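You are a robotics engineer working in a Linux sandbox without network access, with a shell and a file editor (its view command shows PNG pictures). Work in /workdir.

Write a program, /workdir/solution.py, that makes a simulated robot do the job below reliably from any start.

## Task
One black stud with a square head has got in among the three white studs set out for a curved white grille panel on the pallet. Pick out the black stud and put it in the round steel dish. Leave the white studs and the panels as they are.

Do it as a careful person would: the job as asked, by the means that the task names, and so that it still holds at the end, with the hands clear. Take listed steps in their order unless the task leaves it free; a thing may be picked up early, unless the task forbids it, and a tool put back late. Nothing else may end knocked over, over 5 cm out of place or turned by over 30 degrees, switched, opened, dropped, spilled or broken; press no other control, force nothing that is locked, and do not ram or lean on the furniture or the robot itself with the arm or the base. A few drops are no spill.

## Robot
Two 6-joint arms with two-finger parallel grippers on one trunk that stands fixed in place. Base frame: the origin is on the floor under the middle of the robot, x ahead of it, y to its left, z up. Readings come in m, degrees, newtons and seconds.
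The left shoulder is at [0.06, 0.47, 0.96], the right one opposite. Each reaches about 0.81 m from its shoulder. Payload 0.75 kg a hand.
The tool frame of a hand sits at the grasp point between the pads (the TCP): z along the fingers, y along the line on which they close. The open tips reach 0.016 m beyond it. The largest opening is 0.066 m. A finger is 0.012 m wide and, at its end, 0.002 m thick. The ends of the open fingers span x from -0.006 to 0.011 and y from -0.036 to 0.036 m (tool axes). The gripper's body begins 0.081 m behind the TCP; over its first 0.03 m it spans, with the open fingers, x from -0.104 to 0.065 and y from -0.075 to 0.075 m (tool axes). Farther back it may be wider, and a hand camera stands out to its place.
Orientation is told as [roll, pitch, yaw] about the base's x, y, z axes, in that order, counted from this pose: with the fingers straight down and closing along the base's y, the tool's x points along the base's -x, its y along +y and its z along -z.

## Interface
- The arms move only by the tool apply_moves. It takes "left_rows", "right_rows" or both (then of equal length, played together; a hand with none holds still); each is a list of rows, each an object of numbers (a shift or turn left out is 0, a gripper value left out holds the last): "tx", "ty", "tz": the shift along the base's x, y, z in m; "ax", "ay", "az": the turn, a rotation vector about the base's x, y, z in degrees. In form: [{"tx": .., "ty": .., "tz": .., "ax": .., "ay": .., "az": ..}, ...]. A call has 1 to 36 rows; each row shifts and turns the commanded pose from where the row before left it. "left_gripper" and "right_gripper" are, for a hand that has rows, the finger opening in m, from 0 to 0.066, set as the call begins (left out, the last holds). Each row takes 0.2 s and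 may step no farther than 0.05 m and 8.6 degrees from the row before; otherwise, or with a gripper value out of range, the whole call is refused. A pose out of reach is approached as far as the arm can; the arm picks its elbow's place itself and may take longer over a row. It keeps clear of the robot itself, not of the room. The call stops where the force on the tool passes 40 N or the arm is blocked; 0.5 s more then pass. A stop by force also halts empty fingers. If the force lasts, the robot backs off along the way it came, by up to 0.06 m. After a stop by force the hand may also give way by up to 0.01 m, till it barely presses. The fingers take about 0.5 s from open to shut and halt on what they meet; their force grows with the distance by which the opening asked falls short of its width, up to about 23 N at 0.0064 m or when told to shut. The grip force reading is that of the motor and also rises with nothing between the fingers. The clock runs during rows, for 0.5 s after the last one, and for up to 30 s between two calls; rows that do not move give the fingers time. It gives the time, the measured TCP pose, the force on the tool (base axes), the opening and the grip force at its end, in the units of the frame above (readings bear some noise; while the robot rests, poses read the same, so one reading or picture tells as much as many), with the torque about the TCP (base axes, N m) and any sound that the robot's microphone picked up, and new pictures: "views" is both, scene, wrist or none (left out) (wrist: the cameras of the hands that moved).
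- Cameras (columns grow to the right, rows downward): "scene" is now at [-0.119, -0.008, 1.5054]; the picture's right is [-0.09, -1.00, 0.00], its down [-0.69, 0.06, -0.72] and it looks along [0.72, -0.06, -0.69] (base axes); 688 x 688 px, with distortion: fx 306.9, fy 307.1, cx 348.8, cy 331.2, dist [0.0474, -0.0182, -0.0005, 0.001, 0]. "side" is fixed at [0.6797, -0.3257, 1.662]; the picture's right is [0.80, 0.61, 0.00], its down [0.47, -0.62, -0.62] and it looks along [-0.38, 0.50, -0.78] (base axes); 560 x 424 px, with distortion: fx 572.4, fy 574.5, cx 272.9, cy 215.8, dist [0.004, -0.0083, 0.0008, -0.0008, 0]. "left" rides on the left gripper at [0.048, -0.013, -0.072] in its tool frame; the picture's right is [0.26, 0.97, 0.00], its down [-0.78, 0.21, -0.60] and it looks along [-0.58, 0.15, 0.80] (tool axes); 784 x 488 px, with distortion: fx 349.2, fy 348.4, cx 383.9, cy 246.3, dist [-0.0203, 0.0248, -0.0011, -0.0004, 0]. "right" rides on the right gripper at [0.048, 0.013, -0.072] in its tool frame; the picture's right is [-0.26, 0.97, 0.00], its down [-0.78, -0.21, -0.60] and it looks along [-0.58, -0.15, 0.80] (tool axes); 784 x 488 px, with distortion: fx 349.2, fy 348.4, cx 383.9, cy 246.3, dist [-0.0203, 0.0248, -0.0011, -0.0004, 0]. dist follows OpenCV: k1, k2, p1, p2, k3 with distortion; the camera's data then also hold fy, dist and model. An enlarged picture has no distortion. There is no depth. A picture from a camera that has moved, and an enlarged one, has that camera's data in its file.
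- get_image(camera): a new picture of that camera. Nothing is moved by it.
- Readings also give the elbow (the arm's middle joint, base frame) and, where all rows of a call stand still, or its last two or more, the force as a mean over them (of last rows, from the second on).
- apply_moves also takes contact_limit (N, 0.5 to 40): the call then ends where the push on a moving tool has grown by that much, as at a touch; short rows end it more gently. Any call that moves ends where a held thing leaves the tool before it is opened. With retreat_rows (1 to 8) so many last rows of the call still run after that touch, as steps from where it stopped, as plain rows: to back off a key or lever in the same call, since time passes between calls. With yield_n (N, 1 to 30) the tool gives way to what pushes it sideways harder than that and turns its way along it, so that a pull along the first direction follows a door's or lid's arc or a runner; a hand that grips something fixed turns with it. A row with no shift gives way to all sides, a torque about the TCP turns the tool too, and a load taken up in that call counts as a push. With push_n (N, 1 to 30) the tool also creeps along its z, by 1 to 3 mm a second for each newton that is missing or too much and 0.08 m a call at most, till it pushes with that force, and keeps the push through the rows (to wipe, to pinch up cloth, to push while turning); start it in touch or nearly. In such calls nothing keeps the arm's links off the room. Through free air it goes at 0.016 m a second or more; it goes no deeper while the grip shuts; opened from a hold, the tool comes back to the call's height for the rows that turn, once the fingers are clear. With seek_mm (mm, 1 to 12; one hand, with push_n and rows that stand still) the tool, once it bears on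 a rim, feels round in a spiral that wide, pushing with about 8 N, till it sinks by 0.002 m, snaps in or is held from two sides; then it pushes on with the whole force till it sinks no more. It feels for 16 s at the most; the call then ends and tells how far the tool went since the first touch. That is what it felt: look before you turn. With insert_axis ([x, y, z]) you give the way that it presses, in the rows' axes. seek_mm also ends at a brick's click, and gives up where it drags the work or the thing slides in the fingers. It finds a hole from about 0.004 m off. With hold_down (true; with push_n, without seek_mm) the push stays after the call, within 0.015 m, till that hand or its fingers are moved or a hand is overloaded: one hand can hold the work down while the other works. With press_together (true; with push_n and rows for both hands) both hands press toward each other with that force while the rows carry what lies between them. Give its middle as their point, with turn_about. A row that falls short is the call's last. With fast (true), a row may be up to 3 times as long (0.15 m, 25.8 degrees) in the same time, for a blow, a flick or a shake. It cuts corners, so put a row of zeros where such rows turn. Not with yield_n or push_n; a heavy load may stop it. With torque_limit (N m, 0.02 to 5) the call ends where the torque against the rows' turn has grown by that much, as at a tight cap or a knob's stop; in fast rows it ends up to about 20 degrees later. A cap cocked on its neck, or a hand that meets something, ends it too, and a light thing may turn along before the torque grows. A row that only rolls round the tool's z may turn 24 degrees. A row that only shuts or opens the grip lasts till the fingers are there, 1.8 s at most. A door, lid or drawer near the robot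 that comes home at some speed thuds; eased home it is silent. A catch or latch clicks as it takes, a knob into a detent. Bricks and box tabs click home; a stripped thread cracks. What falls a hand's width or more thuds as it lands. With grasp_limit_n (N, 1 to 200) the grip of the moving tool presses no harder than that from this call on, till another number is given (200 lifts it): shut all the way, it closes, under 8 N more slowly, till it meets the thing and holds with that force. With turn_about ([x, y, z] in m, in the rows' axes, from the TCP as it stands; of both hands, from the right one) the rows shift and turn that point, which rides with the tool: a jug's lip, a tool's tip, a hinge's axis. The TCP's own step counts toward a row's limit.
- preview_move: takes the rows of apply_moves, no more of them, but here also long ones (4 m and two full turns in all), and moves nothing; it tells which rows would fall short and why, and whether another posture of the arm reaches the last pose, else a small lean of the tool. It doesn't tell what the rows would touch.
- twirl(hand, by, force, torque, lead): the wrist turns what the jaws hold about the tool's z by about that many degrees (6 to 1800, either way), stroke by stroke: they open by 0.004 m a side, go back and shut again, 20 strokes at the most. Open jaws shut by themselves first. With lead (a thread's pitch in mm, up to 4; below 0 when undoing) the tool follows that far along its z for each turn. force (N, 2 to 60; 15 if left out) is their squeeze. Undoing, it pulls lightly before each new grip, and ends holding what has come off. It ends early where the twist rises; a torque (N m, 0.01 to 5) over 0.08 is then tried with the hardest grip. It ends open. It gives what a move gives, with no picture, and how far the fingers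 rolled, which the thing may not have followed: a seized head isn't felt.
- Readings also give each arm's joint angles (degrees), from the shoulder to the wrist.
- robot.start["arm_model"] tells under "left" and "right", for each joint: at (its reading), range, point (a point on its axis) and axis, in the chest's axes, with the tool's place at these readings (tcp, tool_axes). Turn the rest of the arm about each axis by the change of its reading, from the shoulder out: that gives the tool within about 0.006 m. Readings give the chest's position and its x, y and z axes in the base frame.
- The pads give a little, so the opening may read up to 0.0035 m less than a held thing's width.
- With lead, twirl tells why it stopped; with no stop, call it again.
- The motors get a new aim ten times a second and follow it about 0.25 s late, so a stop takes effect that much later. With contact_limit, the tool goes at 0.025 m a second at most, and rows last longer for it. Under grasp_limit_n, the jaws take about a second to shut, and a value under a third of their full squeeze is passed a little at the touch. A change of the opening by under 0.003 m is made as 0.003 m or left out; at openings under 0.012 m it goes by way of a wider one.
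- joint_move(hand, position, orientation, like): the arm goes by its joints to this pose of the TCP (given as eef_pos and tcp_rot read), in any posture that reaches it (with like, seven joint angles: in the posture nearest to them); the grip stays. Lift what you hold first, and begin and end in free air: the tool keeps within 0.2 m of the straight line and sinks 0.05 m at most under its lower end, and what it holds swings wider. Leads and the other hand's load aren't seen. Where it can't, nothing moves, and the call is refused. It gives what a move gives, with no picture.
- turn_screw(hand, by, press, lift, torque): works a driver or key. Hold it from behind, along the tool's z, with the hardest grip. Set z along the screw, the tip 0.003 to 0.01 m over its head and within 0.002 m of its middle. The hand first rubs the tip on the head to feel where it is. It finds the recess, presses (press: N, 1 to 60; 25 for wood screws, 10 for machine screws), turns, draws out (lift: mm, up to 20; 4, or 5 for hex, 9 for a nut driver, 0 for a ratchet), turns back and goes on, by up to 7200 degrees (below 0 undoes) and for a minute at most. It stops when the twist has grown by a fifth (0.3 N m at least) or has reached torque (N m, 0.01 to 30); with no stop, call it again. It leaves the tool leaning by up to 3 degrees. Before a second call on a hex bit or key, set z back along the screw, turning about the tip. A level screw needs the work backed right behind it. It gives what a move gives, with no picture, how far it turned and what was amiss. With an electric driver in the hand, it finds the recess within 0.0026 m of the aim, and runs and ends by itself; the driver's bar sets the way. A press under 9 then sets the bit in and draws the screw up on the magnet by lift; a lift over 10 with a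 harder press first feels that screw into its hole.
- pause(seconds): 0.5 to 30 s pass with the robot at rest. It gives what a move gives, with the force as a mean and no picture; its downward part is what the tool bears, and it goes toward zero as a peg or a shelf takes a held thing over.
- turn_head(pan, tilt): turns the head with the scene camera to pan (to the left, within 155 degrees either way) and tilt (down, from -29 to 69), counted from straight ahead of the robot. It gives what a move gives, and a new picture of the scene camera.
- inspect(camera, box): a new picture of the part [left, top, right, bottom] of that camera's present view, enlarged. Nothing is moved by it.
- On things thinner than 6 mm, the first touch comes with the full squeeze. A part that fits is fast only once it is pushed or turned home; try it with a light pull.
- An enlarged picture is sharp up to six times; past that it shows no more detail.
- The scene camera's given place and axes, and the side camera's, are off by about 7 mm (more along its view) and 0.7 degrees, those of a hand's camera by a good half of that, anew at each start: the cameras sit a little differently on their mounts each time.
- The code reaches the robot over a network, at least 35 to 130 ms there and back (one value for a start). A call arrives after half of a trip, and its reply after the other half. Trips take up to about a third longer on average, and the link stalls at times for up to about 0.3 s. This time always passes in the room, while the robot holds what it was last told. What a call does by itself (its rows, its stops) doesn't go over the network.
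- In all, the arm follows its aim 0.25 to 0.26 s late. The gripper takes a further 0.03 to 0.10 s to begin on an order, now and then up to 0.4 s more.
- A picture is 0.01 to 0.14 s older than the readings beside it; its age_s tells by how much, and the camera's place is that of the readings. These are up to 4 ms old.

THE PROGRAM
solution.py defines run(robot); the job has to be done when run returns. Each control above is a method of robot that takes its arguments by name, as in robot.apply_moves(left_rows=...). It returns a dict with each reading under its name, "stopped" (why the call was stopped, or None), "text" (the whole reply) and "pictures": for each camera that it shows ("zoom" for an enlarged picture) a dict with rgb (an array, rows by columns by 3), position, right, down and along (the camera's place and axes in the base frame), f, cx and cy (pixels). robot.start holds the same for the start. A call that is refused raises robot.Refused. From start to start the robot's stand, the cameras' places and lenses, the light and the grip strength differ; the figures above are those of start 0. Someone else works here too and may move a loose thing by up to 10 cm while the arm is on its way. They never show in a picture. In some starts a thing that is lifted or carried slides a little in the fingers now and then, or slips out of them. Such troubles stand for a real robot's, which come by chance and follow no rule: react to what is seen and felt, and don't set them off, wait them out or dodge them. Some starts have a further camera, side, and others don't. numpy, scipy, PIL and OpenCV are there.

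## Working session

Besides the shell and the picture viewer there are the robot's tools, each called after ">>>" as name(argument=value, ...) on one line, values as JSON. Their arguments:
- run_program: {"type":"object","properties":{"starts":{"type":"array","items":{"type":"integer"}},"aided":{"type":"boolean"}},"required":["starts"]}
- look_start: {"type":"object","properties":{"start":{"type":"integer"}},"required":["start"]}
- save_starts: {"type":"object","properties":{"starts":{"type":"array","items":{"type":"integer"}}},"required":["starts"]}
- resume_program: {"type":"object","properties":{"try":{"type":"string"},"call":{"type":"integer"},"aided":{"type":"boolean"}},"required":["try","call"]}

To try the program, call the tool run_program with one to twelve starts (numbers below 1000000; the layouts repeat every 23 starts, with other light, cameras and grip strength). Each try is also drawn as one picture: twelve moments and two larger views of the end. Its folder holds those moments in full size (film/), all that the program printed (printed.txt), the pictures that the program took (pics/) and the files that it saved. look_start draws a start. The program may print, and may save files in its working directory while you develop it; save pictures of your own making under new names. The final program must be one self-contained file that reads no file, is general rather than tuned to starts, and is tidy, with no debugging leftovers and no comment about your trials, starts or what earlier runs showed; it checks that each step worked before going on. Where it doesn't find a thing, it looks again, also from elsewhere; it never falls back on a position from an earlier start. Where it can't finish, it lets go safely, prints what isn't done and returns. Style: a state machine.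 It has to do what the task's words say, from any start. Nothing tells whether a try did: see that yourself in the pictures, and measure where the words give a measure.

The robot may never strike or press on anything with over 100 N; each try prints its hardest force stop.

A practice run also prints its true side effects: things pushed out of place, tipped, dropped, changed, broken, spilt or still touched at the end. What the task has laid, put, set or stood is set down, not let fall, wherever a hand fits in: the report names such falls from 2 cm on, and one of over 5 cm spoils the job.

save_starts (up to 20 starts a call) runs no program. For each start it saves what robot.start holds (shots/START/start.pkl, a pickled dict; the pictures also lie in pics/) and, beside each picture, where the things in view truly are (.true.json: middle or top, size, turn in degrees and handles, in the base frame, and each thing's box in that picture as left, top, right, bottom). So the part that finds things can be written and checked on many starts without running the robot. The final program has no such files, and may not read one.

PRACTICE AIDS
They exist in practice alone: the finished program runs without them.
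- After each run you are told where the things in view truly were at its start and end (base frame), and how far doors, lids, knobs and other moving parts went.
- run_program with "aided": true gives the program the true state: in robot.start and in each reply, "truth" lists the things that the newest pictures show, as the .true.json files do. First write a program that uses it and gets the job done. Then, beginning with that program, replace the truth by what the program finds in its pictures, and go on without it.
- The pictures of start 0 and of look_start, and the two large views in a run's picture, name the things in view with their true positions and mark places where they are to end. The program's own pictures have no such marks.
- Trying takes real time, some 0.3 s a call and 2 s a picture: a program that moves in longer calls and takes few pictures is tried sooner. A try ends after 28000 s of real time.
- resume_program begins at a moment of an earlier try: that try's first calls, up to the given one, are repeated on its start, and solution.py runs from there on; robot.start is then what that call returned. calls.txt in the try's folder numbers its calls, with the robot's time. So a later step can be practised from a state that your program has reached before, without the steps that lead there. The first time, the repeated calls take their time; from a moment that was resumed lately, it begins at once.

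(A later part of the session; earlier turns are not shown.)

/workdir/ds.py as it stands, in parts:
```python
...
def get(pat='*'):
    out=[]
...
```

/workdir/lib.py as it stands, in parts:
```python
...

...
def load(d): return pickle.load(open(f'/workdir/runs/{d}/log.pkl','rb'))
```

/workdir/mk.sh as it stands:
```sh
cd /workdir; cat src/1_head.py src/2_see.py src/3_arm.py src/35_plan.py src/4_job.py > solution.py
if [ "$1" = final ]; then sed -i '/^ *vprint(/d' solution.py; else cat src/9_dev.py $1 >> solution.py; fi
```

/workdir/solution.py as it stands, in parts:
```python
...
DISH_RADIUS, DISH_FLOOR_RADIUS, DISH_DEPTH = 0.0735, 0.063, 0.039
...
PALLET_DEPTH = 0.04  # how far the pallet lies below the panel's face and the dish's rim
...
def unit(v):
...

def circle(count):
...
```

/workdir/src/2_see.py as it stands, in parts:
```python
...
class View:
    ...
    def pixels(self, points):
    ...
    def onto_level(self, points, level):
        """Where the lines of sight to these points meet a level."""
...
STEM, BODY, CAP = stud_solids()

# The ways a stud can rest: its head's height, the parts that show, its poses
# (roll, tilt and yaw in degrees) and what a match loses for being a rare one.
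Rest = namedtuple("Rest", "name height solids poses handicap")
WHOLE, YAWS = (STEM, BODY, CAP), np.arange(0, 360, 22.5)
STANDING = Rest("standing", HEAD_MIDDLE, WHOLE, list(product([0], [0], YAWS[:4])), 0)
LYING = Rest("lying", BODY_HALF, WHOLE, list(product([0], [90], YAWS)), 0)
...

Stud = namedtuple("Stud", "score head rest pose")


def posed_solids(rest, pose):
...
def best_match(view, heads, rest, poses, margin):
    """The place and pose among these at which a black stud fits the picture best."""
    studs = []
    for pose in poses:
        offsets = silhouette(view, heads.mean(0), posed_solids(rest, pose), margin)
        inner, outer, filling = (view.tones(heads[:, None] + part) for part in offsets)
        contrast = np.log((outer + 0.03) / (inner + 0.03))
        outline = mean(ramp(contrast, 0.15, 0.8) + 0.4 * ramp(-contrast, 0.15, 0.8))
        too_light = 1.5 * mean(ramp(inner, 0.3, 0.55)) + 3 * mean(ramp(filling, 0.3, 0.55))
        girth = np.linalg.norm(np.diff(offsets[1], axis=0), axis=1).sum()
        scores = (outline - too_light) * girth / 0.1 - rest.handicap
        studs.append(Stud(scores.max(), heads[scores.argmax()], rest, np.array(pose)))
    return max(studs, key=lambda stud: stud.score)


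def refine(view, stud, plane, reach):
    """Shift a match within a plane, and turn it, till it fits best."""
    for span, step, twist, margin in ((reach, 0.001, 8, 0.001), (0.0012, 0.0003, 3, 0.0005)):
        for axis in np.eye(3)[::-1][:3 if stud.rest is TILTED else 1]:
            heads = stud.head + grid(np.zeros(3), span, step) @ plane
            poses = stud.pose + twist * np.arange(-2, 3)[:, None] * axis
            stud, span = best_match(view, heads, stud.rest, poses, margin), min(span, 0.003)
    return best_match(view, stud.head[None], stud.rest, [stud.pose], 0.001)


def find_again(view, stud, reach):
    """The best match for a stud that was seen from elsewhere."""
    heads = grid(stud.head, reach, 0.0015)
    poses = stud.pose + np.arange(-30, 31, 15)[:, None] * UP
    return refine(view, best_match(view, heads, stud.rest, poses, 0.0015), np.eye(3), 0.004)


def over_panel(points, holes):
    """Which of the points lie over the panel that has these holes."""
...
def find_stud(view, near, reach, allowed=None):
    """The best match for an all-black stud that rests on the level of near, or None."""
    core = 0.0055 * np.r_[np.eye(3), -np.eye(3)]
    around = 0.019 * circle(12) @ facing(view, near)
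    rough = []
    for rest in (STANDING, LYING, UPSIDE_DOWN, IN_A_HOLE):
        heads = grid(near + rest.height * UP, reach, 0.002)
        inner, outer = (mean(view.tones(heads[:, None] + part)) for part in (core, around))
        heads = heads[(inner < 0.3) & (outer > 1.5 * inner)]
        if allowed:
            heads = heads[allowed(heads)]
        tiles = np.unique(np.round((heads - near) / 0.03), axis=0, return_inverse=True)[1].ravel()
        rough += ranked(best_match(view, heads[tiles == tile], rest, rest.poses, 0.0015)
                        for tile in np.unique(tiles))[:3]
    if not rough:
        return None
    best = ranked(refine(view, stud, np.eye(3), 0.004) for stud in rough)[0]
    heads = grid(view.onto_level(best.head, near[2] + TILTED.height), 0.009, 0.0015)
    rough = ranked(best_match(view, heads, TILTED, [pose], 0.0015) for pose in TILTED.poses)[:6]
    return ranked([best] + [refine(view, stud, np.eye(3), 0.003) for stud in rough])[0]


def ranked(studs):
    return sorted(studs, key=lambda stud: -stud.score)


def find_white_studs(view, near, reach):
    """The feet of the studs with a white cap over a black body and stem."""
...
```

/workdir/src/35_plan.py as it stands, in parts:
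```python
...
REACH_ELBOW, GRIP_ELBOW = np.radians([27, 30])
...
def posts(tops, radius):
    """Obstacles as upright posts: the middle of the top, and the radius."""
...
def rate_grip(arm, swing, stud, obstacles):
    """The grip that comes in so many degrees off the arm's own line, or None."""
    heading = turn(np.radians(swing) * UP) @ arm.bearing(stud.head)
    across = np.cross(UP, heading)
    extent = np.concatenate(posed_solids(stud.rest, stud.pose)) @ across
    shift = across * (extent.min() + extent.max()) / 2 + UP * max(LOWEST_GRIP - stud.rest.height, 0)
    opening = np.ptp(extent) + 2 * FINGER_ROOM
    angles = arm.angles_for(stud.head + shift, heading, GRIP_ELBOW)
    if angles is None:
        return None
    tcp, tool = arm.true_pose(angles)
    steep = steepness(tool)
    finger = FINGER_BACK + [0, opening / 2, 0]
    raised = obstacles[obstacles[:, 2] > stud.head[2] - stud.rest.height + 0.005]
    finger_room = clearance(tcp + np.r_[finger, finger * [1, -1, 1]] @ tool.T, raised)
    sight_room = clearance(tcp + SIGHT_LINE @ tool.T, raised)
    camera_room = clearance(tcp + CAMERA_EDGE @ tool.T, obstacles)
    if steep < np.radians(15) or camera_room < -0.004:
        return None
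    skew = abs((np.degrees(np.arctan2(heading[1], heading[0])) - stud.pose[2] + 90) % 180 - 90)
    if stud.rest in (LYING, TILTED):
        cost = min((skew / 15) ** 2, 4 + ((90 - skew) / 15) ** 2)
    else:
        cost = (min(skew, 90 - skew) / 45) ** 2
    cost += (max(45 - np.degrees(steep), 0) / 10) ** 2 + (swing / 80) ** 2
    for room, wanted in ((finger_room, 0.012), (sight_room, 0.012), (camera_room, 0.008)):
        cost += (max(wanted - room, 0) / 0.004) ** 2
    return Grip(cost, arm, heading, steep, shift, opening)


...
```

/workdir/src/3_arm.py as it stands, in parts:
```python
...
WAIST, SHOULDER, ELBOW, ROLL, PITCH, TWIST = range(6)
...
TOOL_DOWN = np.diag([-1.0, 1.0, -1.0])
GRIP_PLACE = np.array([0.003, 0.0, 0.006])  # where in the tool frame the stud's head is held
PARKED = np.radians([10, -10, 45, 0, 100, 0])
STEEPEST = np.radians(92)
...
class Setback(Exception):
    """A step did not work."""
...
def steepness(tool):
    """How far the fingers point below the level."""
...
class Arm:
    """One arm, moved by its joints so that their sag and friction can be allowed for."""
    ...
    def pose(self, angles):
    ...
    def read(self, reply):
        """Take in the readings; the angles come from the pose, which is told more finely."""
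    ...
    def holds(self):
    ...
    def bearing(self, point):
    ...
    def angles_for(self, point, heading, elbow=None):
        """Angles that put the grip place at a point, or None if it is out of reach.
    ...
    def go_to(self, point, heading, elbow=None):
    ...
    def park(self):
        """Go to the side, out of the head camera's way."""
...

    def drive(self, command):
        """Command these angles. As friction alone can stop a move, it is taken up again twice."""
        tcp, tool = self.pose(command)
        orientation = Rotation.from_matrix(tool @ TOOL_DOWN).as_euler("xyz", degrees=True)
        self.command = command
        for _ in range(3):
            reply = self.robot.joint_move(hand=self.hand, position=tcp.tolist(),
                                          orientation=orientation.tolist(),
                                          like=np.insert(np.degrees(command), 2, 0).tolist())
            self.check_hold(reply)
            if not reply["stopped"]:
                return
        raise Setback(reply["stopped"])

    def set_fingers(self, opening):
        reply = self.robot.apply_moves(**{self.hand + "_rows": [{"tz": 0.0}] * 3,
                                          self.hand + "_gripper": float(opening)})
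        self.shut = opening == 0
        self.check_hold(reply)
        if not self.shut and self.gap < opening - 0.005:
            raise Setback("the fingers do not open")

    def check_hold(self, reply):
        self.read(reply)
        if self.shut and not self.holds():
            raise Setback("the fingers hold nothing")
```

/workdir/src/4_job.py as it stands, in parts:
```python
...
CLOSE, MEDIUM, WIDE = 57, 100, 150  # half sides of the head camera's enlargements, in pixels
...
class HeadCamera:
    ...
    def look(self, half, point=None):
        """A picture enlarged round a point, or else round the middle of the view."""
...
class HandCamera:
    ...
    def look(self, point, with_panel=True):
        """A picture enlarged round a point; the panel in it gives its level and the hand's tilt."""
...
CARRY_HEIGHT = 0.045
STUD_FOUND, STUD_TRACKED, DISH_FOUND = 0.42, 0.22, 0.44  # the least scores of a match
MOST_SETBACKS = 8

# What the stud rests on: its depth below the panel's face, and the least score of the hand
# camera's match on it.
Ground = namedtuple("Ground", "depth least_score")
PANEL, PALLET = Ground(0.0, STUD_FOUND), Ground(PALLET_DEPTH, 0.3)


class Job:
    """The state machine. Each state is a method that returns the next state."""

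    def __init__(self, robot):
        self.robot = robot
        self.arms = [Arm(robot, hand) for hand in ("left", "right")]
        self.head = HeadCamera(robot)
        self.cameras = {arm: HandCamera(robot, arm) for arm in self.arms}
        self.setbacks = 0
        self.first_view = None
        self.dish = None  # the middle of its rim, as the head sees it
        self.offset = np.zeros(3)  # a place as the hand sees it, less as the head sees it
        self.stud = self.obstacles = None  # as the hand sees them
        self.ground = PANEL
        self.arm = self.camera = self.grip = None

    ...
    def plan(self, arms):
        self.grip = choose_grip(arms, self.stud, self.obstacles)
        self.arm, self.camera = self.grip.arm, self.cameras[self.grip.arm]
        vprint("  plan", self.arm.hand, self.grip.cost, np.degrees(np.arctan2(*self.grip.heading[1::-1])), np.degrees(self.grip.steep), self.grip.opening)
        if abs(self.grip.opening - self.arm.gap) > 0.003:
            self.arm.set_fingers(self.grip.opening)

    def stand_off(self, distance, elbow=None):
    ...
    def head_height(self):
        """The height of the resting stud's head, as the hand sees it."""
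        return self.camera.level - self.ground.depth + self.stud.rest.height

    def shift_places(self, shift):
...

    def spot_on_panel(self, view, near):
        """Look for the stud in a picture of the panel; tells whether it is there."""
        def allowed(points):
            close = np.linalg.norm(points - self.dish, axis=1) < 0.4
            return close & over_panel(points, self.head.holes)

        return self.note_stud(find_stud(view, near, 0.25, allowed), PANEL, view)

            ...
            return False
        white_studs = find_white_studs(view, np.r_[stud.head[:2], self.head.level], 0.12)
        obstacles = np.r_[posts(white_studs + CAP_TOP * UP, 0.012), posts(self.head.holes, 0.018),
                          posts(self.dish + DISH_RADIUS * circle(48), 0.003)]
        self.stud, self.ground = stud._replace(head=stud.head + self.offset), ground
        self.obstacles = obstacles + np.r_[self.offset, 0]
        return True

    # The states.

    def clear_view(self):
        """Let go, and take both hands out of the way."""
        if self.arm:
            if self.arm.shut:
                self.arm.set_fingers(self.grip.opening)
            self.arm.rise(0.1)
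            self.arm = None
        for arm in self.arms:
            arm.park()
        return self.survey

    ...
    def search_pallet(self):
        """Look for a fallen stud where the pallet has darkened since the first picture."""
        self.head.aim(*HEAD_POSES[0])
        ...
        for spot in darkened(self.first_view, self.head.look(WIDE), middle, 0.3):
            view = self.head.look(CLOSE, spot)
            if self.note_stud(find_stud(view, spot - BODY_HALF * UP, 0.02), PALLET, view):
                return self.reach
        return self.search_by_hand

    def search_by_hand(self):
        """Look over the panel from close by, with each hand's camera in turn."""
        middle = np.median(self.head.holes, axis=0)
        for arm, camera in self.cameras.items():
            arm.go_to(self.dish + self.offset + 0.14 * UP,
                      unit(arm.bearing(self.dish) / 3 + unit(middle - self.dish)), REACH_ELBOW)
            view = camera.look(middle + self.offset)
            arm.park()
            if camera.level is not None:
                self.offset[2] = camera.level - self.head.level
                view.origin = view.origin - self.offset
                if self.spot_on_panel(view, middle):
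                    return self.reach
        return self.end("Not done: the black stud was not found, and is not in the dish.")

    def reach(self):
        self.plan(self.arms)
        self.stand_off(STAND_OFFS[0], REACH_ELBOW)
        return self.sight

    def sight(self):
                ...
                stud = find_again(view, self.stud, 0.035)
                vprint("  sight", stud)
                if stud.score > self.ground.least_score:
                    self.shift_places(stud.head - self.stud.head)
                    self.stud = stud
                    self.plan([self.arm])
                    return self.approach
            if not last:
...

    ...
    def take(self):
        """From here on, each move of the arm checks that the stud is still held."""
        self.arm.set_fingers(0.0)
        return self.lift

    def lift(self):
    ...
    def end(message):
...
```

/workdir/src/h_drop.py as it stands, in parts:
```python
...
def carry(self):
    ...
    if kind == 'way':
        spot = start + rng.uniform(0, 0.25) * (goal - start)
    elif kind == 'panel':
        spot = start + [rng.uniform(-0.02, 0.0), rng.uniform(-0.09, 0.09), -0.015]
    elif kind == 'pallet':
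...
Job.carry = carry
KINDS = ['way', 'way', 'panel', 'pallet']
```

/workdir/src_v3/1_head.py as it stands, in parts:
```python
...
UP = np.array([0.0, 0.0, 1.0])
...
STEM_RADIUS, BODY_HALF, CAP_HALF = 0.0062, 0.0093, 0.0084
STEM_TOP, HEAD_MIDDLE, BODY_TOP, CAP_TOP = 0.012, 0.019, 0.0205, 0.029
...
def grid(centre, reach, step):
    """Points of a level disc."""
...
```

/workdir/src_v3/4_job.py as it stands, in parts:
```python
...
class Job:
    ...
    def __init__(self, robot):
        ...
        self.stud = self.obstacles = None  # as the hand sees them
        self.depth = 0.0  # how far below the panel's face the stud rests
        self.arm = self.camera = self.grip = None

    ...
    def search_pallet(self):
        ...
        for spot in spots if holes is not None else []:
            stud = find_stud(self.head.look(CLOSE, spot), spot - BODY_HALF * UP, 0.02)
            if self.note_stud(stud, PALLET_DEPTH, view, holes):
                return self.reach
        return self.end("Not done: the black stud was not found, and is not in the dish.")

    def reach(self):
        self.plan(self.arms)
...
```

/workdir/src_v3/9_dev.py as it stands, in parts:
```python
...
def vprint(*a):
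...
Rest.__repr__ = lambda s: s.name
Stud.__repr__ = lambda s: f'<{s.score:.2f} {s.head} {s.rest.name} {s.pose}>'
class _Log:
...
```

```bash
cd /workdir && python - <<'EOF'
s=open('src/2_see.py').read()
s=s.replace('''# The ways a stud can rest: its head's height, the parts that show, its poses
# (roll, tilt and yaw in degrees) and what a match loses for being a rare one.
Rest = namedtuple("Rest", "name height solids poses handicap")
''','''# The ways a stud can rest: its head's height, the parts that show, and its poses
# (roll, tilt and yaw in degrees).
Rest = namedtuple("Rest", "name height solids poses")
''')
a=s.index('STANDING = Rest');b=s.index('Stud = namedtuple')
s=s[:a]+'''STANDING = Rest("standing", HEAD_MIDDLE, WHOLE, list(product([0], [0], YAWS[:4])))
IN_A_HOLE = Rest("stem in a hole", HEAD_MIDDLE - STEM_TOP, (BODY, CAP), STANDING.poses)
UPSIDE_DOWN = Rest("upside down", CAP_TOP - HEAD_MIDDLE, WHOLE, list(product([0], [180], YAWS[:4])))
LYING = Rest("lying", BODY_HALF, WHOLE, list(product([0], [90], YAWS)))
TILTED = Rest("corner in a hole", 0.0105, WHOLE, list(product([45], [125], YAWS)))

'''+s[b:]
s=s.replace(" * girth / 0.1 - rest.handicap"," * girth / 0.1")
a=s.index('def refine');b=s.index('def find_again')
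s=s[:a]+'''def refine(view, stud, plane, reach):
    """Shift a match within a plane, and turn it, till it fits best."""
    for span, step, twist, margin in ((reach, 0.001, 8, 0.001), (0.0012, 0.0003, 3, 0.0005)):
        heads = stud.head + grid(np.zeros(3), span, step) @ plane
        poses = stud.pose + twist * np.arange(-2, 3)[:, None] * UP
        stud = best_match(view, heads, stud.rest, poses, margin)
    return best_match(view, stud.head[None], stud.rest, [stud.pose], 0.001)


'''+s[b:]
s=s.replace("for rest in (STANDING, LYING, UPSIDE_DOWN, IN_A_HOLE):","for rest in (STANDING, IN_A_HOLE, UPSIDE_DOWN, LYING, TILTED):")
a=s.index('    if not rough:');b=s.index('def ranked')
s=s[:a]+'''    return ranked(refine(view, stud, np.eye(3), 0.004) for stud in rough)[0] if rough else None


'''+s[b:]
open('src/2_see.py','w').write(s)
EOF
ls ds | wc -l; time python ds.py 017 018 020 015; ls ds | wc -l
cat > t4.py <<'EOF'
from ds import *
def ev(o):
    v=o['v'];near=np.r_[o['tr']['centre'][:2],o['level']]
    holes=o['holes']
    if o['kind']=='head':
        st=find_stud(v,near,0.16,lambda p:over_panel(p,holes))
        if st is None: return None
        fs=find_stud(v,near,0.16,lambda p:over_panel(p,holes)&(np.linalg.norm(v.onto_level(p,st.head[2])-st.head,axis=1)>.03))
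    else:
        st=find_stud(v,near,0.035)
        if st is None: return None
        fs=find_stud(v,near,0.08,lambda p:(np.linalg.norm(v.onto_level(p,st.head[2])-st.head,axis=1)>.035)&(over_panel(p,holes) if holes is not None else True))
    return (o['d'],o['i'],o['kind'],o['tr']['tilt'],st.score,st.rest.name,st.pose[2],np.linalg.norm((st.head-near)[:2]),fs and fs.score,fs and fs.rest.name)
def go(f):
    return [ev(o) for o in get(f[3:-4]) if o['kind'] in('head',0) and o['holes'] is not None and o['tr']['centre'][2]<.98][:7]
if __name__=='__main__':
    R=[r for l in Pool(2).map(go,sorted(glob.glob('ds/01[578]*')+glob.glob('ds/020*'))) for r in l if r]
    pickle.dump(R,open('t4.out','wb'))
    for kind in('head',0):
        A=[r for r in R if r[2]==kind and r[3]<5]
        print(kind,len(A),'standing true',np.percentile([r[4] for r in A],[0,5,50]).round(2),'wrong rest',[(r[0],r[1],r[5],round(r[4],2)) for r in A if r[5]!='standing'])
        for name in ('standing','stem in a hole','upside down','lying','corner in a hole'):
            print('   false',name,np.sort([r[8] for r in R if r[2]==kind and r[9]==name])[::-1][:6].round(2))
        for r in R:
            if r[2]==kind and r[3]>=5:print('  ',r[0],r[1],r[3],round(r[4],2),r[5],r[6],round(r[7],3))
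EOF
time python t4.py
```

```text
28
56
head 69 standing true [0.65 0.65 0.67] wrong rest []
   false standing [-0.25 -1.35]
   false stem in a hole []
   false upside down []
   false lying []
   false corner in a hole [ 0.01  0.   -0.   -0.01 -0.01 -0.02]
   015_start16 29 122 0.44 corner in a hole 146.5 0.012
   015_start16 57 122 0.55 corner in a hole 146.5 0.012
   015_start16 82 123 0.5 corner in a hole 152.5 0.012
   018_start33 34 90 0.36 lying 14.5 0.02
   018_start33 37 90 0.47 lying 16.5 0.006
   018_start37 34 90 0.77 lying 87.0 0.013
   018_start37 37 90 0.81 lying 85.0 0.015
   018_start37 50 86 0.54 lying 88.0 0.013
   020_start50 37 126 0.65 corner in a hole 321.0 0.016
   020_start50 40 126 0.82 corner in a hole 312.0 0.018
   020_start50 53 126 0.65 corner in a hole 321.0 0.016
0 41 standing true [0.5  0.57 0.62] wrong rest []
   false standing [-0.08 -0.08 -0.17 -0.19 -0.2  -0.23]
   false stem in a hole [-0.32 -0.35]
   false upside down [-0.34]
   false lying []
   false corner in a hole [ 0.18  0.18  0.06 -0.03 -0.07 -0.08]
   015_start16 36 122 0.54 stem in a hole 56.5 0.01
   015_start16 64 122 0.55 lying 160.5 0.011
   018_start33 41 90 0.74 lying 99.5 0.004
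   018_start37 42 90 0.79 lying 87.0 0.006
   020_start50 45 126 0.55 corner in a hole 310.0 0.003
real	0m41.597s
user	1m6.684s
sys	0m4.660s

real	3m28.661s
user	5m20.964s
sys	0m10.161s
```

```bash
cd /workdir && cat > t5.py <<'EOF'
from ds import *
for f in ('015_start16','018_start33','018_start37','020_start50','017_start21'):
    seen=set()
    for o in get(f):
        if o['kind']=='head' and o['tr']['centre'][2]<.98 and o['v'].lens[0,0]>1500 and str(o['tr']) not in seen:
            seen.add(str(o['tr']))
            v=o['v'];near=np.r_[o['tr']['centre'][:2],o['level']]
            st=find_stud(v,near,0.05,lambda p:over_panel(p,o['holes']))
            w=find_white_studs(v,np.r_[st.head[:2],o['level']],.12)
            print(f,o['i'],st.rest.name,round(st.score,2),[tuple(int(x) for x in np.round((p-st.head)[:2]*1e3)) for p in w])
EOF
python t5.py
```

```text
015_start16 3 standing 0.71 [(39, 33), (40, -21), (95, -8), (95, -24)]
015_start16 29 corner in a hole 0.44 [(78, -39), (80, -12), (80, 15), (-3, 0)]
015_start16 82 corner in a hole 0.5 [(81, 16), (78, -39), (81, -11), (-3, 2)]
018_start33 4 standing 0.69 [(37, -22), (93, -9), (42, 30), (-86, 76)]
018_start33 37 lying 0.47 [(98, -7), (95, -62), (96, -34), (6, -13), (-28, 36), (-31, 60)]
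018_start37 3 standing 0.65 [(37, -22), (95, -12), (39, 32), (34, 3), (-70, -73), (-84, 42), (95, -34), (96, 12)]
018_start37 37 lying 0.81 [(-1, -9), (90, -8), (84, -62), (84, -34), (-40, 84)]
018_start37 53 lying 0.65 [(90, 52), (83, -5), (84, 24), (-40, 63), (18, 6), (-86, -84)]
020_start50 4 standing 0.68 [(93, -9), (39, 32), (40, -21), (98, 8), (-87, 76)]
020_start50 40 corner in a hole 0.82 [(57, 8), (58, 36), (-4, 3), (113, 21), (60, 63), (-107, -54)]
017_start21 4 standing 0.68 [(36, -24), (39, 33), (95, -10), (95, -28)]
```

```bash
cd /workdir && python - <<'EOF'
s=open('src/3_arm.py').read()
a=s.index('    def drive(');
s=s[:a]+'''    def drive(self, command):
        tcp, tool = self.pose(command)
        orientation = Rotation.from_matrix(tool @ TOOL_DOWN).as_euler("xyz", degrees=True)
        self.command = command
        self.call(self.robot.joint_move, hand=self.hand, position=tcp.tolist(),
                  orientation=orientation.tolist(),
                  like=np.insert(np.degrees(command), 2, 0).tolist())

    def set_fingers(self, opening):
        self.shut = opening == 0
        if abs(opening - self.gap) > 0.003:
            self.call(self.robot.apply_moves, **{self.hand + "_rows": [{"tz": 0.0}] * 3,
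                                                 self.hand + "_gripper": float(opening)})

    def call(self, control, **arguments):
        """Make a move and check it. As friction alone can stop it, it is taken up again twice."""
        for _ in range(3):
            reply = control(**arguments)
            self.read(reply)
            if self.shut and not self.holds():
                raise Setback("the fingers hold nothing")
            if not reply["stopped"]:
                return
        raise Setback(reply["stopped"])
'''
open('src/3_arm.py','w').write(s)

p=open('src/35_plan.py').read()
p=p.replace("if steep < np.radians(15) or camera_room < -0.004:","if steep < np.radians(15) or min(finger_room, camera_room) < -0.004:")
open('src/35_plan.py','w').write(p)

j=open('src/4_job.py').read()
a=j.index('STUD_FOUND, STUD_TRACKED');b=j.index('class Job')
j=j[:a]+'''MOST_SETBACKS = 8

# The least scores of a match. The pallet has black parts that are much like a fallen stud.
STUD_FOUND, FALLEN_STUD_FOUND, STUD_TRACKED, DISH_FOUND = 0.35, 0.55, 0.22, 0.44


'''+j[b:]
j=j.replace("        self.ground = PANEL\n","        self.depth = 0.0  # how far below the panel's face the stud rests\n")
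j=j.replace("self.ground.depth","self.depth")
j=j.replace('''        if abs(self.grip.opening - self.arm.gap) > 0.003:
            self.arm.set_fingers(self.grip.opening)
''','''        self.arm.set_fingers(self.grip.opening)
''')
j=j.replace('''            if self.arm.shut:
                self.arm.set_fingers(self.grip.opening)
''','''            self.arm.set_fingers(self.grip.opening)
''')
a=j.index('    def spot_on_panel');b=j.index('    # The states.')
j=j[:a]+'''    def on_panel(self, points):
        """Which of the points, as the head sees them, lie over the panel next to the dish."""
        close = np.linalg.norm(points - self.dish, axis=1) < 0.4
        return close & over_panel(points, self.head.holes)

    def spot_on_panel(self, view, near):
        """Look for the stud in a picture of the panel; tells whether it is there."""
        stud = find_stud(view, near, 0.25, self.on_panel)
        vprint("  studs", stud)
        if stud.score < STUD_FOUND:
            return False
        feet = find_white_studs(view, stud.head - stud.rest.height * UP, 0.12)
        apart = np.linalg.norm((feet - stud.head)[:, :2], axis=1) > 0.021
        self.note_stud(stud, 0.0, feet[apart & self.on_panel(feet)])
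        vprint("  whites", (feet[apart & self.on_panel(feet)] - stud.head)[:, :2].ravel())
        return True

    def note_stud(self, stud, depth, white_feet):
        """Take a find over, with what stands round it."""
        obstacles = np.r_[posts(white_feet + CAP_TOP * UP, 0.012), posts(self.head.holes, 0.018),
                          posts(self.dish + DISH_RADIUS * circle(48), 0.003)]
        self.stud, self.depth = stud._replace(head=stud.head + self.offset), depth
        self.obstacles = obstacles + np.r_[self.offset, 0]

'''+j[b:]
j=j.replace('''            view = self.head.look(CLOSE, spot)
            if self.note_stud(find_stud(view, spot - BODY_HALF * UP, 0.02), PALLET, view):
                return self.reach
''','''            stud = find_stud(self.head.look(CLOSE, spot), spot - BODY_HALF * UP, 0.02)
            vprint("  studs", stud)
            if stud.score > FALLEN_STUD_FOUND:
                self.note_stud(stud, PALLET_DEPTH, np.empty((0, 3)))
                return self.reach
''')
j=j.replace('''                vprint("  sight", stud)
                if stud.score > self.ground.least_score:
''','''                vprint("  sight", stud)
                if stud.score < STUD_FOUND and not self.depth:
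                    stud = find_stud(view, self.stud.head - self.stud.rest.height * UP, 0.035)
                    vprint("  sight anew", stud)
                if stud.score > STUD_FOUND:
''')
j=j.replace("self.shift_places(stud.head - self.stud.head)","self.shift_places((stud.head - self.stud.head) * [1, 1, 0])")
open('src/4_job.py','w').write(j)

s=open('src/2_see.py').read()
s=s.replace('''Stud = namedtuple("Stud", "score head rest pose")
''','''Stud = namedtuple("Stud", "score head rest pose")
NO_STUD = Stud(0.0, None, None, None)
''')
s=s.replace("    return ranked(refine(view, stud, np.eye(3), 0.004) for stud in rough)[0] if rough else None","    return ranked([NO_STUD] + [refine(view, stud, np.eye(3), 0.004) for stud in rough])[0]")
s=s.replace("rests on the level of near, or None.","rests on the level of near.")
open('src/2_see.py','w').write(s)
d=open('src/9_dev.py').read()
d=d.replace("{s.rest.name}","{s.rest}")
open('src/9_dev.py','w').write(d)
EOF
sh mk.sh final; cat > t6.py <<'EOF'
import pickle,numpy as np
exec(open('solution.py').read())
class R: pass
for s,dish in ((0,(.48,.03)),(30,(.48,.08)),(32,(.43,.03))):
    r=R();r.start=pickle.load(open(f'shots/{s}/start.pkl','rb'))
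    for h in('left','right'):
        a=Arm(r,h);d=np.r_[dish,.96];o=[]
        for up in(.10,.14):
          for dx in (0,.02):
            for k in(1/3,1,100):
                q=a.angles_for(d+[dx,0,up],unit(a.bearing(d)*k+np.array([1,0,0])),REACH_ELBOW)
                o.append('--' if q is None else '%.0f'%np.degrees(steepness(a.pose(q)[1])))
        print(dish,h,o)
EOF
python t6.py; grep -n -A6 'STATE search_by_hand' runs/020_start47/verbose.txt | cut -c1-120 | head -12
```

```text
(0.48, 0.03) left ['60', '64', '66', '57', '60', '62', '54', '57', '60', '50', '54', '57']
(0.48, 0.03) right ['45', '51', '55', '41', '48', '51', '38', '45', '49', '35', '42', '46']
(0.48, 0.08) left ['71', '73', '74', '67', '69', '71', '64', '67', '68', '61', '63', '65']
(0.48, 0.08) right ['28', '39', '44', '24', '35', '41', '21', '33', '39', '17', '29', '36']
(0.43, 0.03) left ['70', '72', '74', '66', '69', '71', '62', '66', '68', '59', '63', '65']
(0.43, 0.03) right ['54', '59', '62', '50', '56', '59', '47', '53', '57', '43', '50', '54']
63:STATE search_by_hand
64-    48 joint l t 72.9 [0.308, 0.4288, 1.4739] [9.8, -12.6, 0.0, 27.4, -0.5, 99.4, 0.3] F 9 gap 0.035 
65-    49 joint l t 74.7 [0.4858, 0.0914, 1.1036] [43.7, 37.3, 0.0, 27.5, -5.9, 95.0, 20.8] F 7 gap 0.035 
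66-  look 5 [ 4.7897 -2.1041 -5.4702] 34 [ 1.6241 -2.3135  0.    ] 0.9638
67-    52 joint l t 77.2 [0.2616, 0.3048, 1.4872] [43.8, -11.8, 0.0, 26.5, -5.9, 95.5, 20.6] F 14 gap 0.035 
68-    53 joint l t 78.7 [0.373, 0.414, 1.3739] [10.5, -10.4, 0.0, 45.0, -0.6, 99.6, 0.8] F 4 gap 0.035 
69-  studs <0.27 [ 0.634  -0.1205  0.9592] standing [ 0.   0.  70.5]>
--
83:STATE search_by_hand
84-    68 joint l t 109.9 [0.3036, 0.4265, 1.4766] [10.2, -12.1, 0.0, 25.5, -0.1, 100.6, 0.5] F 15 gap 0.035 
85-    69 joint l t 111.7 [0.4808, 0.0862, 1.1068] [44.6, 37.0, 0.0, 27.5, -6.5, 94.8, 21.4] F 31 gap 0.035 
86-  look 6 [ 4.6902 -2.0637 -5.385 ] 37 [ 1.574  -2.3437  0.    ] 0.9641
```

```bash
cd /workdir && python - <<'EOF'
j=open('src/4_job.py').read()
a=j.index('    def search_by_hand');b=j.index('    def reach')
j=j[:a]+'''    def search_by_hand(self):
        """Look over the panel from close by, with the camera of the nearer hand."""
        arm = min(self.arms, key=lambda arm: np.linalg.norm(self.dish - arm.pivots[SHOULDER]))
        camera, middle = self.cameras[arm], np.median(self.head.holes, axis=0)
        heading = unit(unit(middle - self.dish) + arm.bearing(self.dish) / 3)
        arm.set_fingers(WIDEST_OPENING)
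        arm.go_to(self.dish + self.offset + 0.12 * UP, heading, REACH_ELBOW)
        view = camera.look(middle + self.offset)
        arm.park()
        if camera.level is not None:
            self.offset[2] = camera.level - self.head.level
            view.origin = view.origin - self.offset
            if self.spot_on_panel(view, middle):
                return self.reach
        return self.end("Not done: the black stud was not found, and is not in the dish.")

'''+j[b:]
open('src/4_job.py','w').write(j)
s=open('src/3_arm.py').read()
s=s.replace("PARKED = ","WIDEST_OPENING = 0.066\nPARKED = ",1)
open('src/3_arm.py','w').write(s)
h=open('src/h_drop.py').read()
h=h.replace("    self.arm.set_fingers(0.0)\n","    self.arm.set_fingers(0.0)\n    raise Setback('harness')\n").replace("KINDS = ['way', 'way', 'panel', 'pallet']","KINDS = ['way', 'way', 'panel']").replace("rng.uniform(0, 0.25)","rng.uniform(0, 0.04)").replace("rng.uniform(-0.02, 0.0), rng.uniform(-0.09, 0.09)","rng.uniform(-0.01, 0.0), rng.uniform(-0.06, 0.06)")
open('src/h_drop.py','w').write(h)
EOF
sh mk.sh src/h_drop.py
```

```text
(no output)
```

>>> run_program(starts=[50,51,52,53,54,55,56,57,58,59,60,61], aided=true)

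```text
start 50: the program ran to its end; ended at 89 s after 75 calls; force stops 0; side effects: none; picture: runs/021_start50/film.png
truly, at the start (base frame, m): grille stud middle [0.663, 0.047, 0.974], turned -90.0 degrees; steel parts dish middle [0.48, 0.08, 0.941], turned -90.0 degrees; left-hand grille panel middle [0.608, 0.079, 0.953], turned -90.0 degrees; grille stud middle [0.704, 0.079, 0.974], turned -90.0 degrees
truly, at the end (base frame, m): grille stud middle [0.49, 0.079, 0.943], turned -149.0 degrees; steel parts dish middle [0.48, 0.08, 0.941], turned -90.0 degrees
harness way
Setback in carry: the fingers hold nothing
Done: the black stud is in the dish.

start 51: the program ran to its end; ended at 66 s after 54 calls; force stops 1, the hardest at 40 N; side effects: none; picture: runs/021_start51/film.png
truly, at the start (base frame, m): grille stud middle [0.663, -0.003, 0.974], turned -90.0 degrees; steel parts dish middle [0.48, 0.03, 0.941], turned -90.0 degrees; left-hand grille panel middle [0.608, 0.029, 0.953], turned -90.0 degrees
truly, at the end (base frame, m): grille stud middle [0.629, -0.337, 0.349], turned -28.0 degrees; steel parts dish middle [0.48, 0.03, 0.941], turned -90.0 degrees
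harness panel
Setback in carry: the fingers hold nothing
Not done: the black stud was not found, and is not in the dish.

start 52: the program ran to its end; ended at 81 s after 74 calls; force stops 2, the hardest at 40 N; side effects: none; picture: runs/021_start52/film.png
truly, at the start (base frame, m): grille stud middle [0.613, -0.003, 0.974], turned -90.0 degrees; steel parts dish middle [0.43, 0.03, 0.941], turned -90.0 degrees; left-hand grille panel middle [0.558, 0.029, 0.953], turned -90.0 degrees; grille stud middle [0.654, 0.029, 0.974], turned -90.0 degrees; grille stud middle [0.651, -0.027, 0.974], turned -90.0 degrees; grille stud middle [0.653, 0.001, 0.974], turned -90.0 degrees
truly, at the end (base frame, m): grille stud middle [0.44, 0.023, 0.943], turned -140.0 degrees; steel parts dish middle [0.43, 0.03, 0.941], turned -90.0 degrees
harness way
Setback in carry: the fingers hold nothing
Done: the black stud is in the dish.

start 53: the program ran to its end; ended at 111 s after 97 calls; force stops 3, the hardest at 40 N; side effects: none; picture: runs/021_start53/film.png
truly, at the start (base frame, m): grille stud middle [0.663, 0.047, 0.974], turned -90.0 degrees; steel parts dish middle [0.48, 0.08, 0.941], turned -90.0 degrees; left-hand grille panel middle [0.608, 0.079, 0.953], turned -90.0 degrees
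truly, at the end (base frame, m): grille stud middle [0.475, 0.09, 0.943], turned -133.0 degrees; steel parts dish middle [0.48, 0.08, 0.941], turned -90.0 degrees
harness way
Setback in carry: the fingers hold nothing
Setback in approach: the stud is no longer where it was
Done: the black stud is in the dish.

start 54: the program ran to its end; ended at 95 s after 86 calls; force stops 2, the hardest at 40 N; side effects: white stud tipped; white stud was pushed out of place; white stud was to be left alone; picture: runs/021_start54/film.png
truly, at the start (base frame, m): grille stud middle [0.663, -0.003, 0.974], turned -90.0 degrees; steel parts dish middle [0.48, 0.03, 0.941], turned -90.0 degrees; left-hand grille panel middle [0.608, 0.029, 0.953], turned -90.0 degrees
truly, at the end (base frame, m): grille stud middle [0.465, 0.012, 0.943], turned 40.0 degrees; steel parts dish middle [0.48, 0.03, 0.941], turned -90.0 degrees
harness way
Setback in carry: the fingers hold nothing
Done: the black stud is in the dish.

start 55: the program ran to its end; ended at 99 s after 88 calls; force stops 5, the hardest at 40 N; side effects: none; picture: runs/021_start55/film.png
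truly, at the start (base frame, m): grille stud middle [0.613, -0.003, 0.974], turned -90.0 degrees; steel parts dish middle [0.43, 0.03, 0.941], turned -90.0 degrees; left-hand grille panel middle [0.558, 0.029, 0.953], turned -90.0 degrees; grille stud middle [0.651, -0.027, 0.974], turned -90.0 degrees; grille stud middle [0.653, 0.001, 0.974], turned -90.0 degrees; grille stud middle [0.654, 0.029, 0.974], turned -90.0 degrees
truly, at the end (base frame, m): grille stud middle [0.438, 0.021, 0.943], turned -137.0 degrees; steel parts dish middle [0.43, 0.03, 0.941], turned -90.0 degrees
harness way
Setback in carry: the fingers hold nothing
Done: the black stud is in the dish.

start 56: the program ran to its end; ended at 232 s after 189 calls; force stops 5, the hardest at 40 N; side effects: none; picture: runs/021_start56/film.png
truly, at the start (base frame, m): grille stud middle [0.663, 0.047, 0.974], turned -90.0 degrees; steel parts dish middle [0.48, 0.08, 0.941], turned -90.0 degrees; left-hand grille panel middle [0.608, 0.079, 0.953], turned -90.0 degrees; grille stud middle [0.704, 0.079, 0.974], turned -90.0 degrees
truly, at the end (base frame, m): grille stud middle [0.667, -0.012, 0.972], turned -158.0 degrees; steel parts dish middle [0.48, 0.08, 0.941], turned -90.0 degrees
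harness panel
Setback in carry: the fingers hold nothing
Setback in approach: the stud is no longer where it was
Setback in align: the stud is no longer where it was
Setback in align: the stud is no longer where it was
Setback in align: the stud is no longer where it was
Setback in align: the stud is no longer where it was
Setback in align: the stud is no longer where it was
Setback in approach: the stud is no longer where it was
Not done: the black stud is not in the dish, after many attempts.

start 57: the program ran to its end; ended at 89 s after 70 calls; force stops 0; side effects: none; picture: runs/021_start57/film.png
truly, at the start (base frame, m): grille stud middle [0.663, -0.003, 0.974], turned -90.0 degrees; steel parts dish middle [0.48, 0.03, 0.941], turned -90.0 degrees; left-hand grille panel middle [0.608, 0.029, 0.953], turned -90.0 degrees
truly, at the end (base frame, m): grille stud middle [0.564, 0.147, 0.349], turned -179.0 degrees; steel parts dish middle [0.48, 0.03, 0.941], turned -90.0 degrees
Setback in approach: the stud is no longer where it was
harness way
Setback in carry: the fingers hold nothing
Not done: the black stud was not found, and is not in the dish.

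start 58: the program ran to its end; ended at 97 s after 90 calls; force stops 0; side effects: none; picture: runs/021_start58/film.png
truly, at the start (base frame, m): grille stud middle [0.613, -0.003, 0.974], turned -90.0 degrees; steel parts dish middle [0.43, 0.03, 0.941], turned -90.0 degrees; left-hand grille panel middle [0.558, 0.029, 0.953], turned -90.0 degrees; grille stud middle [0.651, -0.027, 0.974], turned -90.0 degrees; grille stud middle [0.653, 0.001, 0.974], turned -90.0 degrees; grille stud middle [0.654, 0.029, 0.974], turned -90.0 degrees
truly, at the end (base frame, m): grille stud middle [0.434, 0.026, 0.943], turned -37.0 degrees; steel parts dish middle [0.43, 0.03, 0.941], turned -90.0 degrees
Setback in approach: the stud is no longer where it was
harness way
Setback in carry: the fingers hold nothing
Done: the black stud is in the dish.

start 59: the program ran to its end; ended at 108 s after 87 calls; force stops 0; side effects: none; picture: runs/021_start59/film.png
truly, at the start (base frame, m): grille stud middle [0.663, 0.047, 0.974], turned -90.0 degrees; steel parts dish middle [0.48, 0.08, 0.941], turned -90.0 degrees; left-hand grille panel middle [0.608, 0.079, 0.953], turned -90.0 degrees
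truly, at the end (base frame, m): grille stud middle [0.49, 0.082, 0.943], turned -150.0 degrees; steel parts dish middle [0.48, 0.08, 0.941], turned -90.0 degrees
harness way
Setback in carry: the fingers hold nothing
Setback in approach: the stud is no longer where it was
Done: the black stud is in the dish.

start 60: the program ran to its end; ended at 83 s after 72 calls; force stops 1, the hardest at 40 N; side effects: none; picture: runs/021_start60/film.png
truly, at the start (base frame, m): grille stud middle [0.663, -0.003, 0.974], turned -90.0 degrees; steel parts dish middle [0.48, 0.03, 0.941], turned -90.0 degrees; left-hand grille panel middle [0.608, 0.029, 0.953], turned -90.0 degrees
truly, at the end (base frame, m): grille stud middle [0.5, 0.043, 0.943], turned -36.0 degrees; steel parts dish middle [0.48, 0.03, 0.941], turned -90.0 degrees
harness way
Setback in carry: the fingers hold nothing
Done: the black stud is in the dish.

start 61: the program ran to its end; ended at 85 s after 76 calls; force stops 1, the hardest at 40 N; side effects: none; picture: runs/021_start61/film.png
truly, at the start (base frame, m): grille stud middle [0.613, -0.003, 0.974], turned -90.0 degrees; steel parts dish middle [0.43, 0.03, 0.941], turned -90.0 degrees; left-hand grille panel middle [0.558, 0.029, 0.953], turned -90.0 degrees; grille stud middle [0.651, -0.027, 0.974], turned -90.0 degrees; grille stud middle [0.653, 0.001, 0.974], turned -90.0 degrees; grille stud middle [0.654, 0.029, 0.974], turned -90.0 degrees
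truly, at the end (base frame, m): grille stud middle [0.417, 0.022, 0.943], turned -35.0 degrees; steel parts dish middle [0.43, 0.03, 0.941], turned -90.0 degrees
harness panel
Setback in carry: the fingers hold nothing
Done: the black stud is in the dish.
```

```bash
cd /workdir && f(){ grep -E 'studs <0.[3-9]|sight .*<|plan|SETB|follow|truth|whites|HARN|stopped' runs/021_start$1/verbose.txt | sed "s/, ('steel.*//; s/stopped.*/STOP/" | cut -c1-120 | uniq; }; for s in 57 58; do echo == $s; f $s | head -15; done; echo == 54; f 54 | sed -n '/HARN/,$p' | head -30
```

```text
== 57
      truth [('grille', [0.663, -0.003, 0.974], 0, -90.0)
  studs <0.70 [ 0.6486 -0.0076  0.9947] standing [ 0.  0. -3.]>
  whites [0.0345 0.003 ]
  plan right 2.1353 28.1628 32.1935 0.0388
  sight <0.60 [ 0.6589 -0.0079  0.9874] standing [0. 0. 9.]>
  plan right 2.9042 27.6629 28.5179 0.0371
  follow <0.52 [ 0.6613 -0.0079  0.9828] standing [ 0.  0. -1.]> [13.5809 -4.3381 58.6659]
      truth [('grille', [0.654, -0.063, 0.974], 0, -87.0)
      truth [('grille', [0.651, -0.077, 0.974], 0, -88.0)
  follow <-0.75 [ 0.6682 -0.0166  0.9818] standing [ 0.  0. -7.]> [  5.625  -11.3892  28.4846]
SETBACK approach: the stud is no longer where it was
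  studs <0.75 [ 0.6362 -0.08    0.9947] standing [ 0.  0. -3.]>
  whites []
  plan right 0.2026 13.6122 44.3789 0.0367
  sight <0.70 [ 0.6474 -0.0792  0.9841] standing [0. 0. 2.]>
== 58
      truth [('grille', [0.613, -0.003, 0.974], 0, -90.0)
  studs <0.66 [ 0.6011 -0.0011  0.9926] standing [0. 0. 0.]>
  whites []
  plan right 0.4799 20.916 40.5126 0.0375
  sight <0.57 [0.6105 0.0001 0.9851] standing [0. 0. 3.]>
  plan right 0.515 30.5006 41.4524 0.0384
      truth [('grille', [0.612, -0.01, 0.975], 1, -90.0)
      truth [('grille', [0.61, -0.019, 0.975], 1, -89.0)
      truth [('grille', [0.589, -0.097, 0.969], 89, -34.0)
  follow <-0.99 [ 0.6176 -0.0052  0.9821] standing [ 0.  0. 19.]> [ -0.7717 -12.9085  59.1857]
SETBACK approach: the stud is no longer where it was
      truth [('grille', [0.589, -0.097, 0.969], 90, -35.0)
  studs <0.82 [ 0.5738 -0.0971  0.9829] lying [  0.  90. 230.]>
  whites []
  plan right 0.1028 45.5719 65.4281 0.0332
== 54
HARNESS way [ 0.658  -0.004   1.0091]
      truth [('grille', [0.664, -0.005, 1.004], 2, -90.0)
      truth [('grille', [0.676, -0.039, 0.969], 90, -4.0)
SETBACK carry: the fingers hold nothing
    38 joint r t 40.2 [0.6202, -0.0373, 1.2357] [38.0, 39.1, 0.0, 28.1, -2.3, 33.4, 1.1] F 33 gap 0.0389 STOP
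  studs <0.68 [ 0.656  -0.0535  0.9746] lying [  0.  90. -11.]>
  whites []
  plan right 6.112 15.2892 27.7436 0.039
  sight <0.66 [ 0.6746 -0.0355  0.9742] lying [  0.  90. -11.]>
  plan right 6.198 15.2664 27.481 0.039
  follow <0.54 [ 0.678  -0.0358  0.9711] lying [  0.  90. -11.]> [14.9407 -4.9275 60.8128]
  follow <0.59 [ 0.6864 -0.0368  0.9691] lying [  0.  90. -19.]> [ 0.2659 -3.0216 31.9352]
  follow <0.52 [ 0.6864 -0.0378  0.9688] lying [  0.  90. -19.]> [ 5.2426 -1.703   1.1368]
  follow <0.49 [ 0.6862 -0.0381  0.9729] lying [  0.  90. -24.]> [-2.4009 -1.3559 -2.1079]
      truth [('grille', [0.673, -0.039, 0.97], 90, -94.0)
      truth [('grille', [0.673, -0.039, 1.01], 88, 29.0)
      truth [('grille', [0.673, -0.039, 1.011], 87, 30.0)
      truth [('grille', [0.623, -0.024, 1.013], 102, -153.0)
      truth [('grille', [0.571, -0.007, 1.022], 112, -145.0)
      truth [('grille', [0.519, 0.008, 1.016], 121, -136.0)
      truth [('grille', [0.471, 0.026, 1.019], 125, -129.0)
      truth [('grille', [0.471, 0.026, 1.019], 126, -129.0)
      truth [('grille', [0.47, 0.025, 0.979], 130, -129.0)
      truth [('grille', [0.47, 0.025, 0.974], 130, -129.0)
      truth [('grille', [0.47, 0.024, 0.969], 131, -129.0)
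      truth [('grille', [0.469, 0.024, 0.96], 132, -129.0)
      truth [('grille', [0.47, 0.024, 0.957], 132, -129.0)
      truth [('grille', [0.465, 0.012, 0.943], 90, -75.0)
      truth [('grille', [0.465, 0.012, 0.943], 90, 40.0)
```

```bash
cd /workdir && f(){ grep -E 'studs <0.[3-9]|sight .*<|plan|SETB|follow|truth|whites|HARN' runs/021_start$1/verbose.txt | sed "s/, ('steel.*//; s/stopped.*/STOP/" | cut -c1-120 | uniq; }; for s in 56 53 59; do echo == $s; f $s | sed -n '/HARN/,$p' | head -$((s==56?26:14)) | tail -n +3; done
```

```text
== 56
      truth [('grille', [0.668, -0.012, 0.972], 114, -158.0)
SETBACK carry: the fingers hold nothing
  studs <0.65 [ 0.6623 -0.0185  0.9709] corner in a hole [ 45.  125.  273.5]>
  whites [0.036  0.0645]
  plan right 7.7425 17.03 28.0697 0.0461
  sight <0.40 [ 0.6645 -0.0219  0.9703] corner in a hole [ 45.  125.  265.5]>
  plan right 10.1592 16.5453 24.6821 0.0452
  follow <0.44 [ 0.6672 -0.0226  0.9671] corner in a hole [ 45.  125.  267.5]> [20.4092 -5.4202 59.778 ]
  follow <0.18 [ 0.6656 -0.0232  0.9677] corner in a hole [ 45.  125.  277.5]> [ 5.6694  0.1879 23.6515]
SETBACK approach: the stud is no longer where it was
  studs <0.65 [ 0.6623 -0.0185  0.9709] corner in a hole [ 45.  125.  273.5]>
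  whites [0.036  0.0645]
  plan right 8.6081 26.5453 30.0599 0.045
  sight <0.50 [ 0.6654 -0.0213  0.972 ] corner in a hole [ 45.  125.  270.5]>
  plan right 9.6936 16.5412 23.8165 0.0459
  follow <0.44 [ 0.6661 -0.0224  0.9674] corner in a hole [ 45.  125.  270.5]> [18.5467 -0.9462 55.24  ]
  follow <0.26 [ 0.6701 -0.0228  0.9669] corner in a hole [ 45.  125.  281.5]> [ 7.7033 -5.4234 30.9711]
  follow <-0.63 [ 0.6709 -0.0264  0.9639] corner in a hole [ 45.  125.  270.5]> [ 2.0097 -3.6445  0.7155]
SETBACK align: the stud is no longer where it was
  studs <0.65 [ 0.6623 -0.0185  0.9709] corner in a hole [ 45.  125.  273.5]>
  whites [0.036  0.0645]
  plan right 8.768 26.5412 29.5312 0.045
  sight <0.47 [ 0.6659 -0.0212  0.972 ] corner in a hole [ 45.  125.  270.5]>
  plan right 9.7482 26.5247 28.5001 0.0445
== 53
      truth [('grille', [0.648, 0.052, 0.974], 0, -134.0)
SETBACK carry: the fingers hold nothing
  studs <0.71 [0.6484 0.0495 0.9803] standing [ 0.   0.  44.5]>
  whites []
  plan left 0.0337 -44.9977 43.6613 0.0328
  sight <0.76 [0.6489 0.057  0.9815] standing [ 0.   0.  47.5]>
  plan left 0.0334 -35.0394 44.2334 0.0347
      truth [('grille', [0.646, 0.082, 0.973], 81, -124.0)
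      truth [('grille', [0.652, 0.082, 0.97], 88, -132.0)
      truth [('grille', [0.653, 0.081, 0.969], 90, -134.0)
  follow <-1.65 [0.6492 0.0699 0.9797] standing [ 0.   0.  36.5]> [10.1083 12.562  55.3928]
SETBACK approach: the stud is no longer where it was
== 59
      truth [('grille', [0.658, 0.05, 0.974], 0, -123.0)
SETBACK carry: the fingers hold nothing
  studs <0.72 [0.6562 0.0541 0.9881] standing [ 0.   0.  59.5]>
  whites []
  plan left 0.1841 -34.8435 40.8189 0.0338
  sight <0.71 [0.6554 0.0553 0.985 ] standing [ 0.   0.  56.5]>
  plan left 0.2846 -34.8553 39.6738 0.033
      truth [('grille', [0.633, 0.053, 0.974], 50, -114.0)
      truth [('grille', [0.625, 0.055, 0.969], 87, -107.0)
      truth [('grille', [0.626, 0.057, 0.969], 90, -108.0)
  follow <-1.51 [0.6654 0.0523 0.9818] standing [ 0.   0.  62.5]> [-7.7424  3.2041 60.7603]
SETBACK approach: the stud is no longer where it was
```

```bash
cd /workdir && python ds.py 021 && cat > t7.py <<'EOF'
from ds import *
ims=[]
for f in ('021_start58','021_start54'):
    o=[o for o in get(f) if o['kind']=='head' and o['v'].lens[0,0]>1500][1]
    v=o['v'];im=cv2.cvtColor(np.uint8(np.clip(v.grey,0,255)),cv2.COLOR_GRAY2BGR)
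    near=np.r_[o['tr']['centre'][:2],o['level']]
    P=grid(near,.25,.004);ok=over_panel(P,o['holes'])
    for u in v.pixels(P[ok]):cv2.circle(im,tuple(np.int32(u)),1,(0,200,0),-1)
    for u in v.pixels(o['holes']):cv2.circle(im,tuple(np.int32(u)),3,(0,0,255),-1)
    for u in v.pixels(find_white_studs(v,near,.12)):cv2.circle(im,tuple(np.int32(u)),4,(255,0,0),-1)
    ims.append(cv2.resize(im[200:540],(800,395)))
row=[]
for o in [o for o in get('021_start56') if o['tr']['tilt']>100 and o['kind']!='head'][3:7]:
    v=o['v'];row.append(cv2.resize(cv2.cvtColor(np.uint8(255*np.clip(np.nan_to_num(v.grey,nan=128)/255,0,1)**.7),cv2.COLOR_GRAY2BGR),(400,400)))
cv2.imwrite('m1.png',np.vstack([np.hstack(ims),np.hstack(row)]))
EOF
python t7.py
```

```text
(no output)
```

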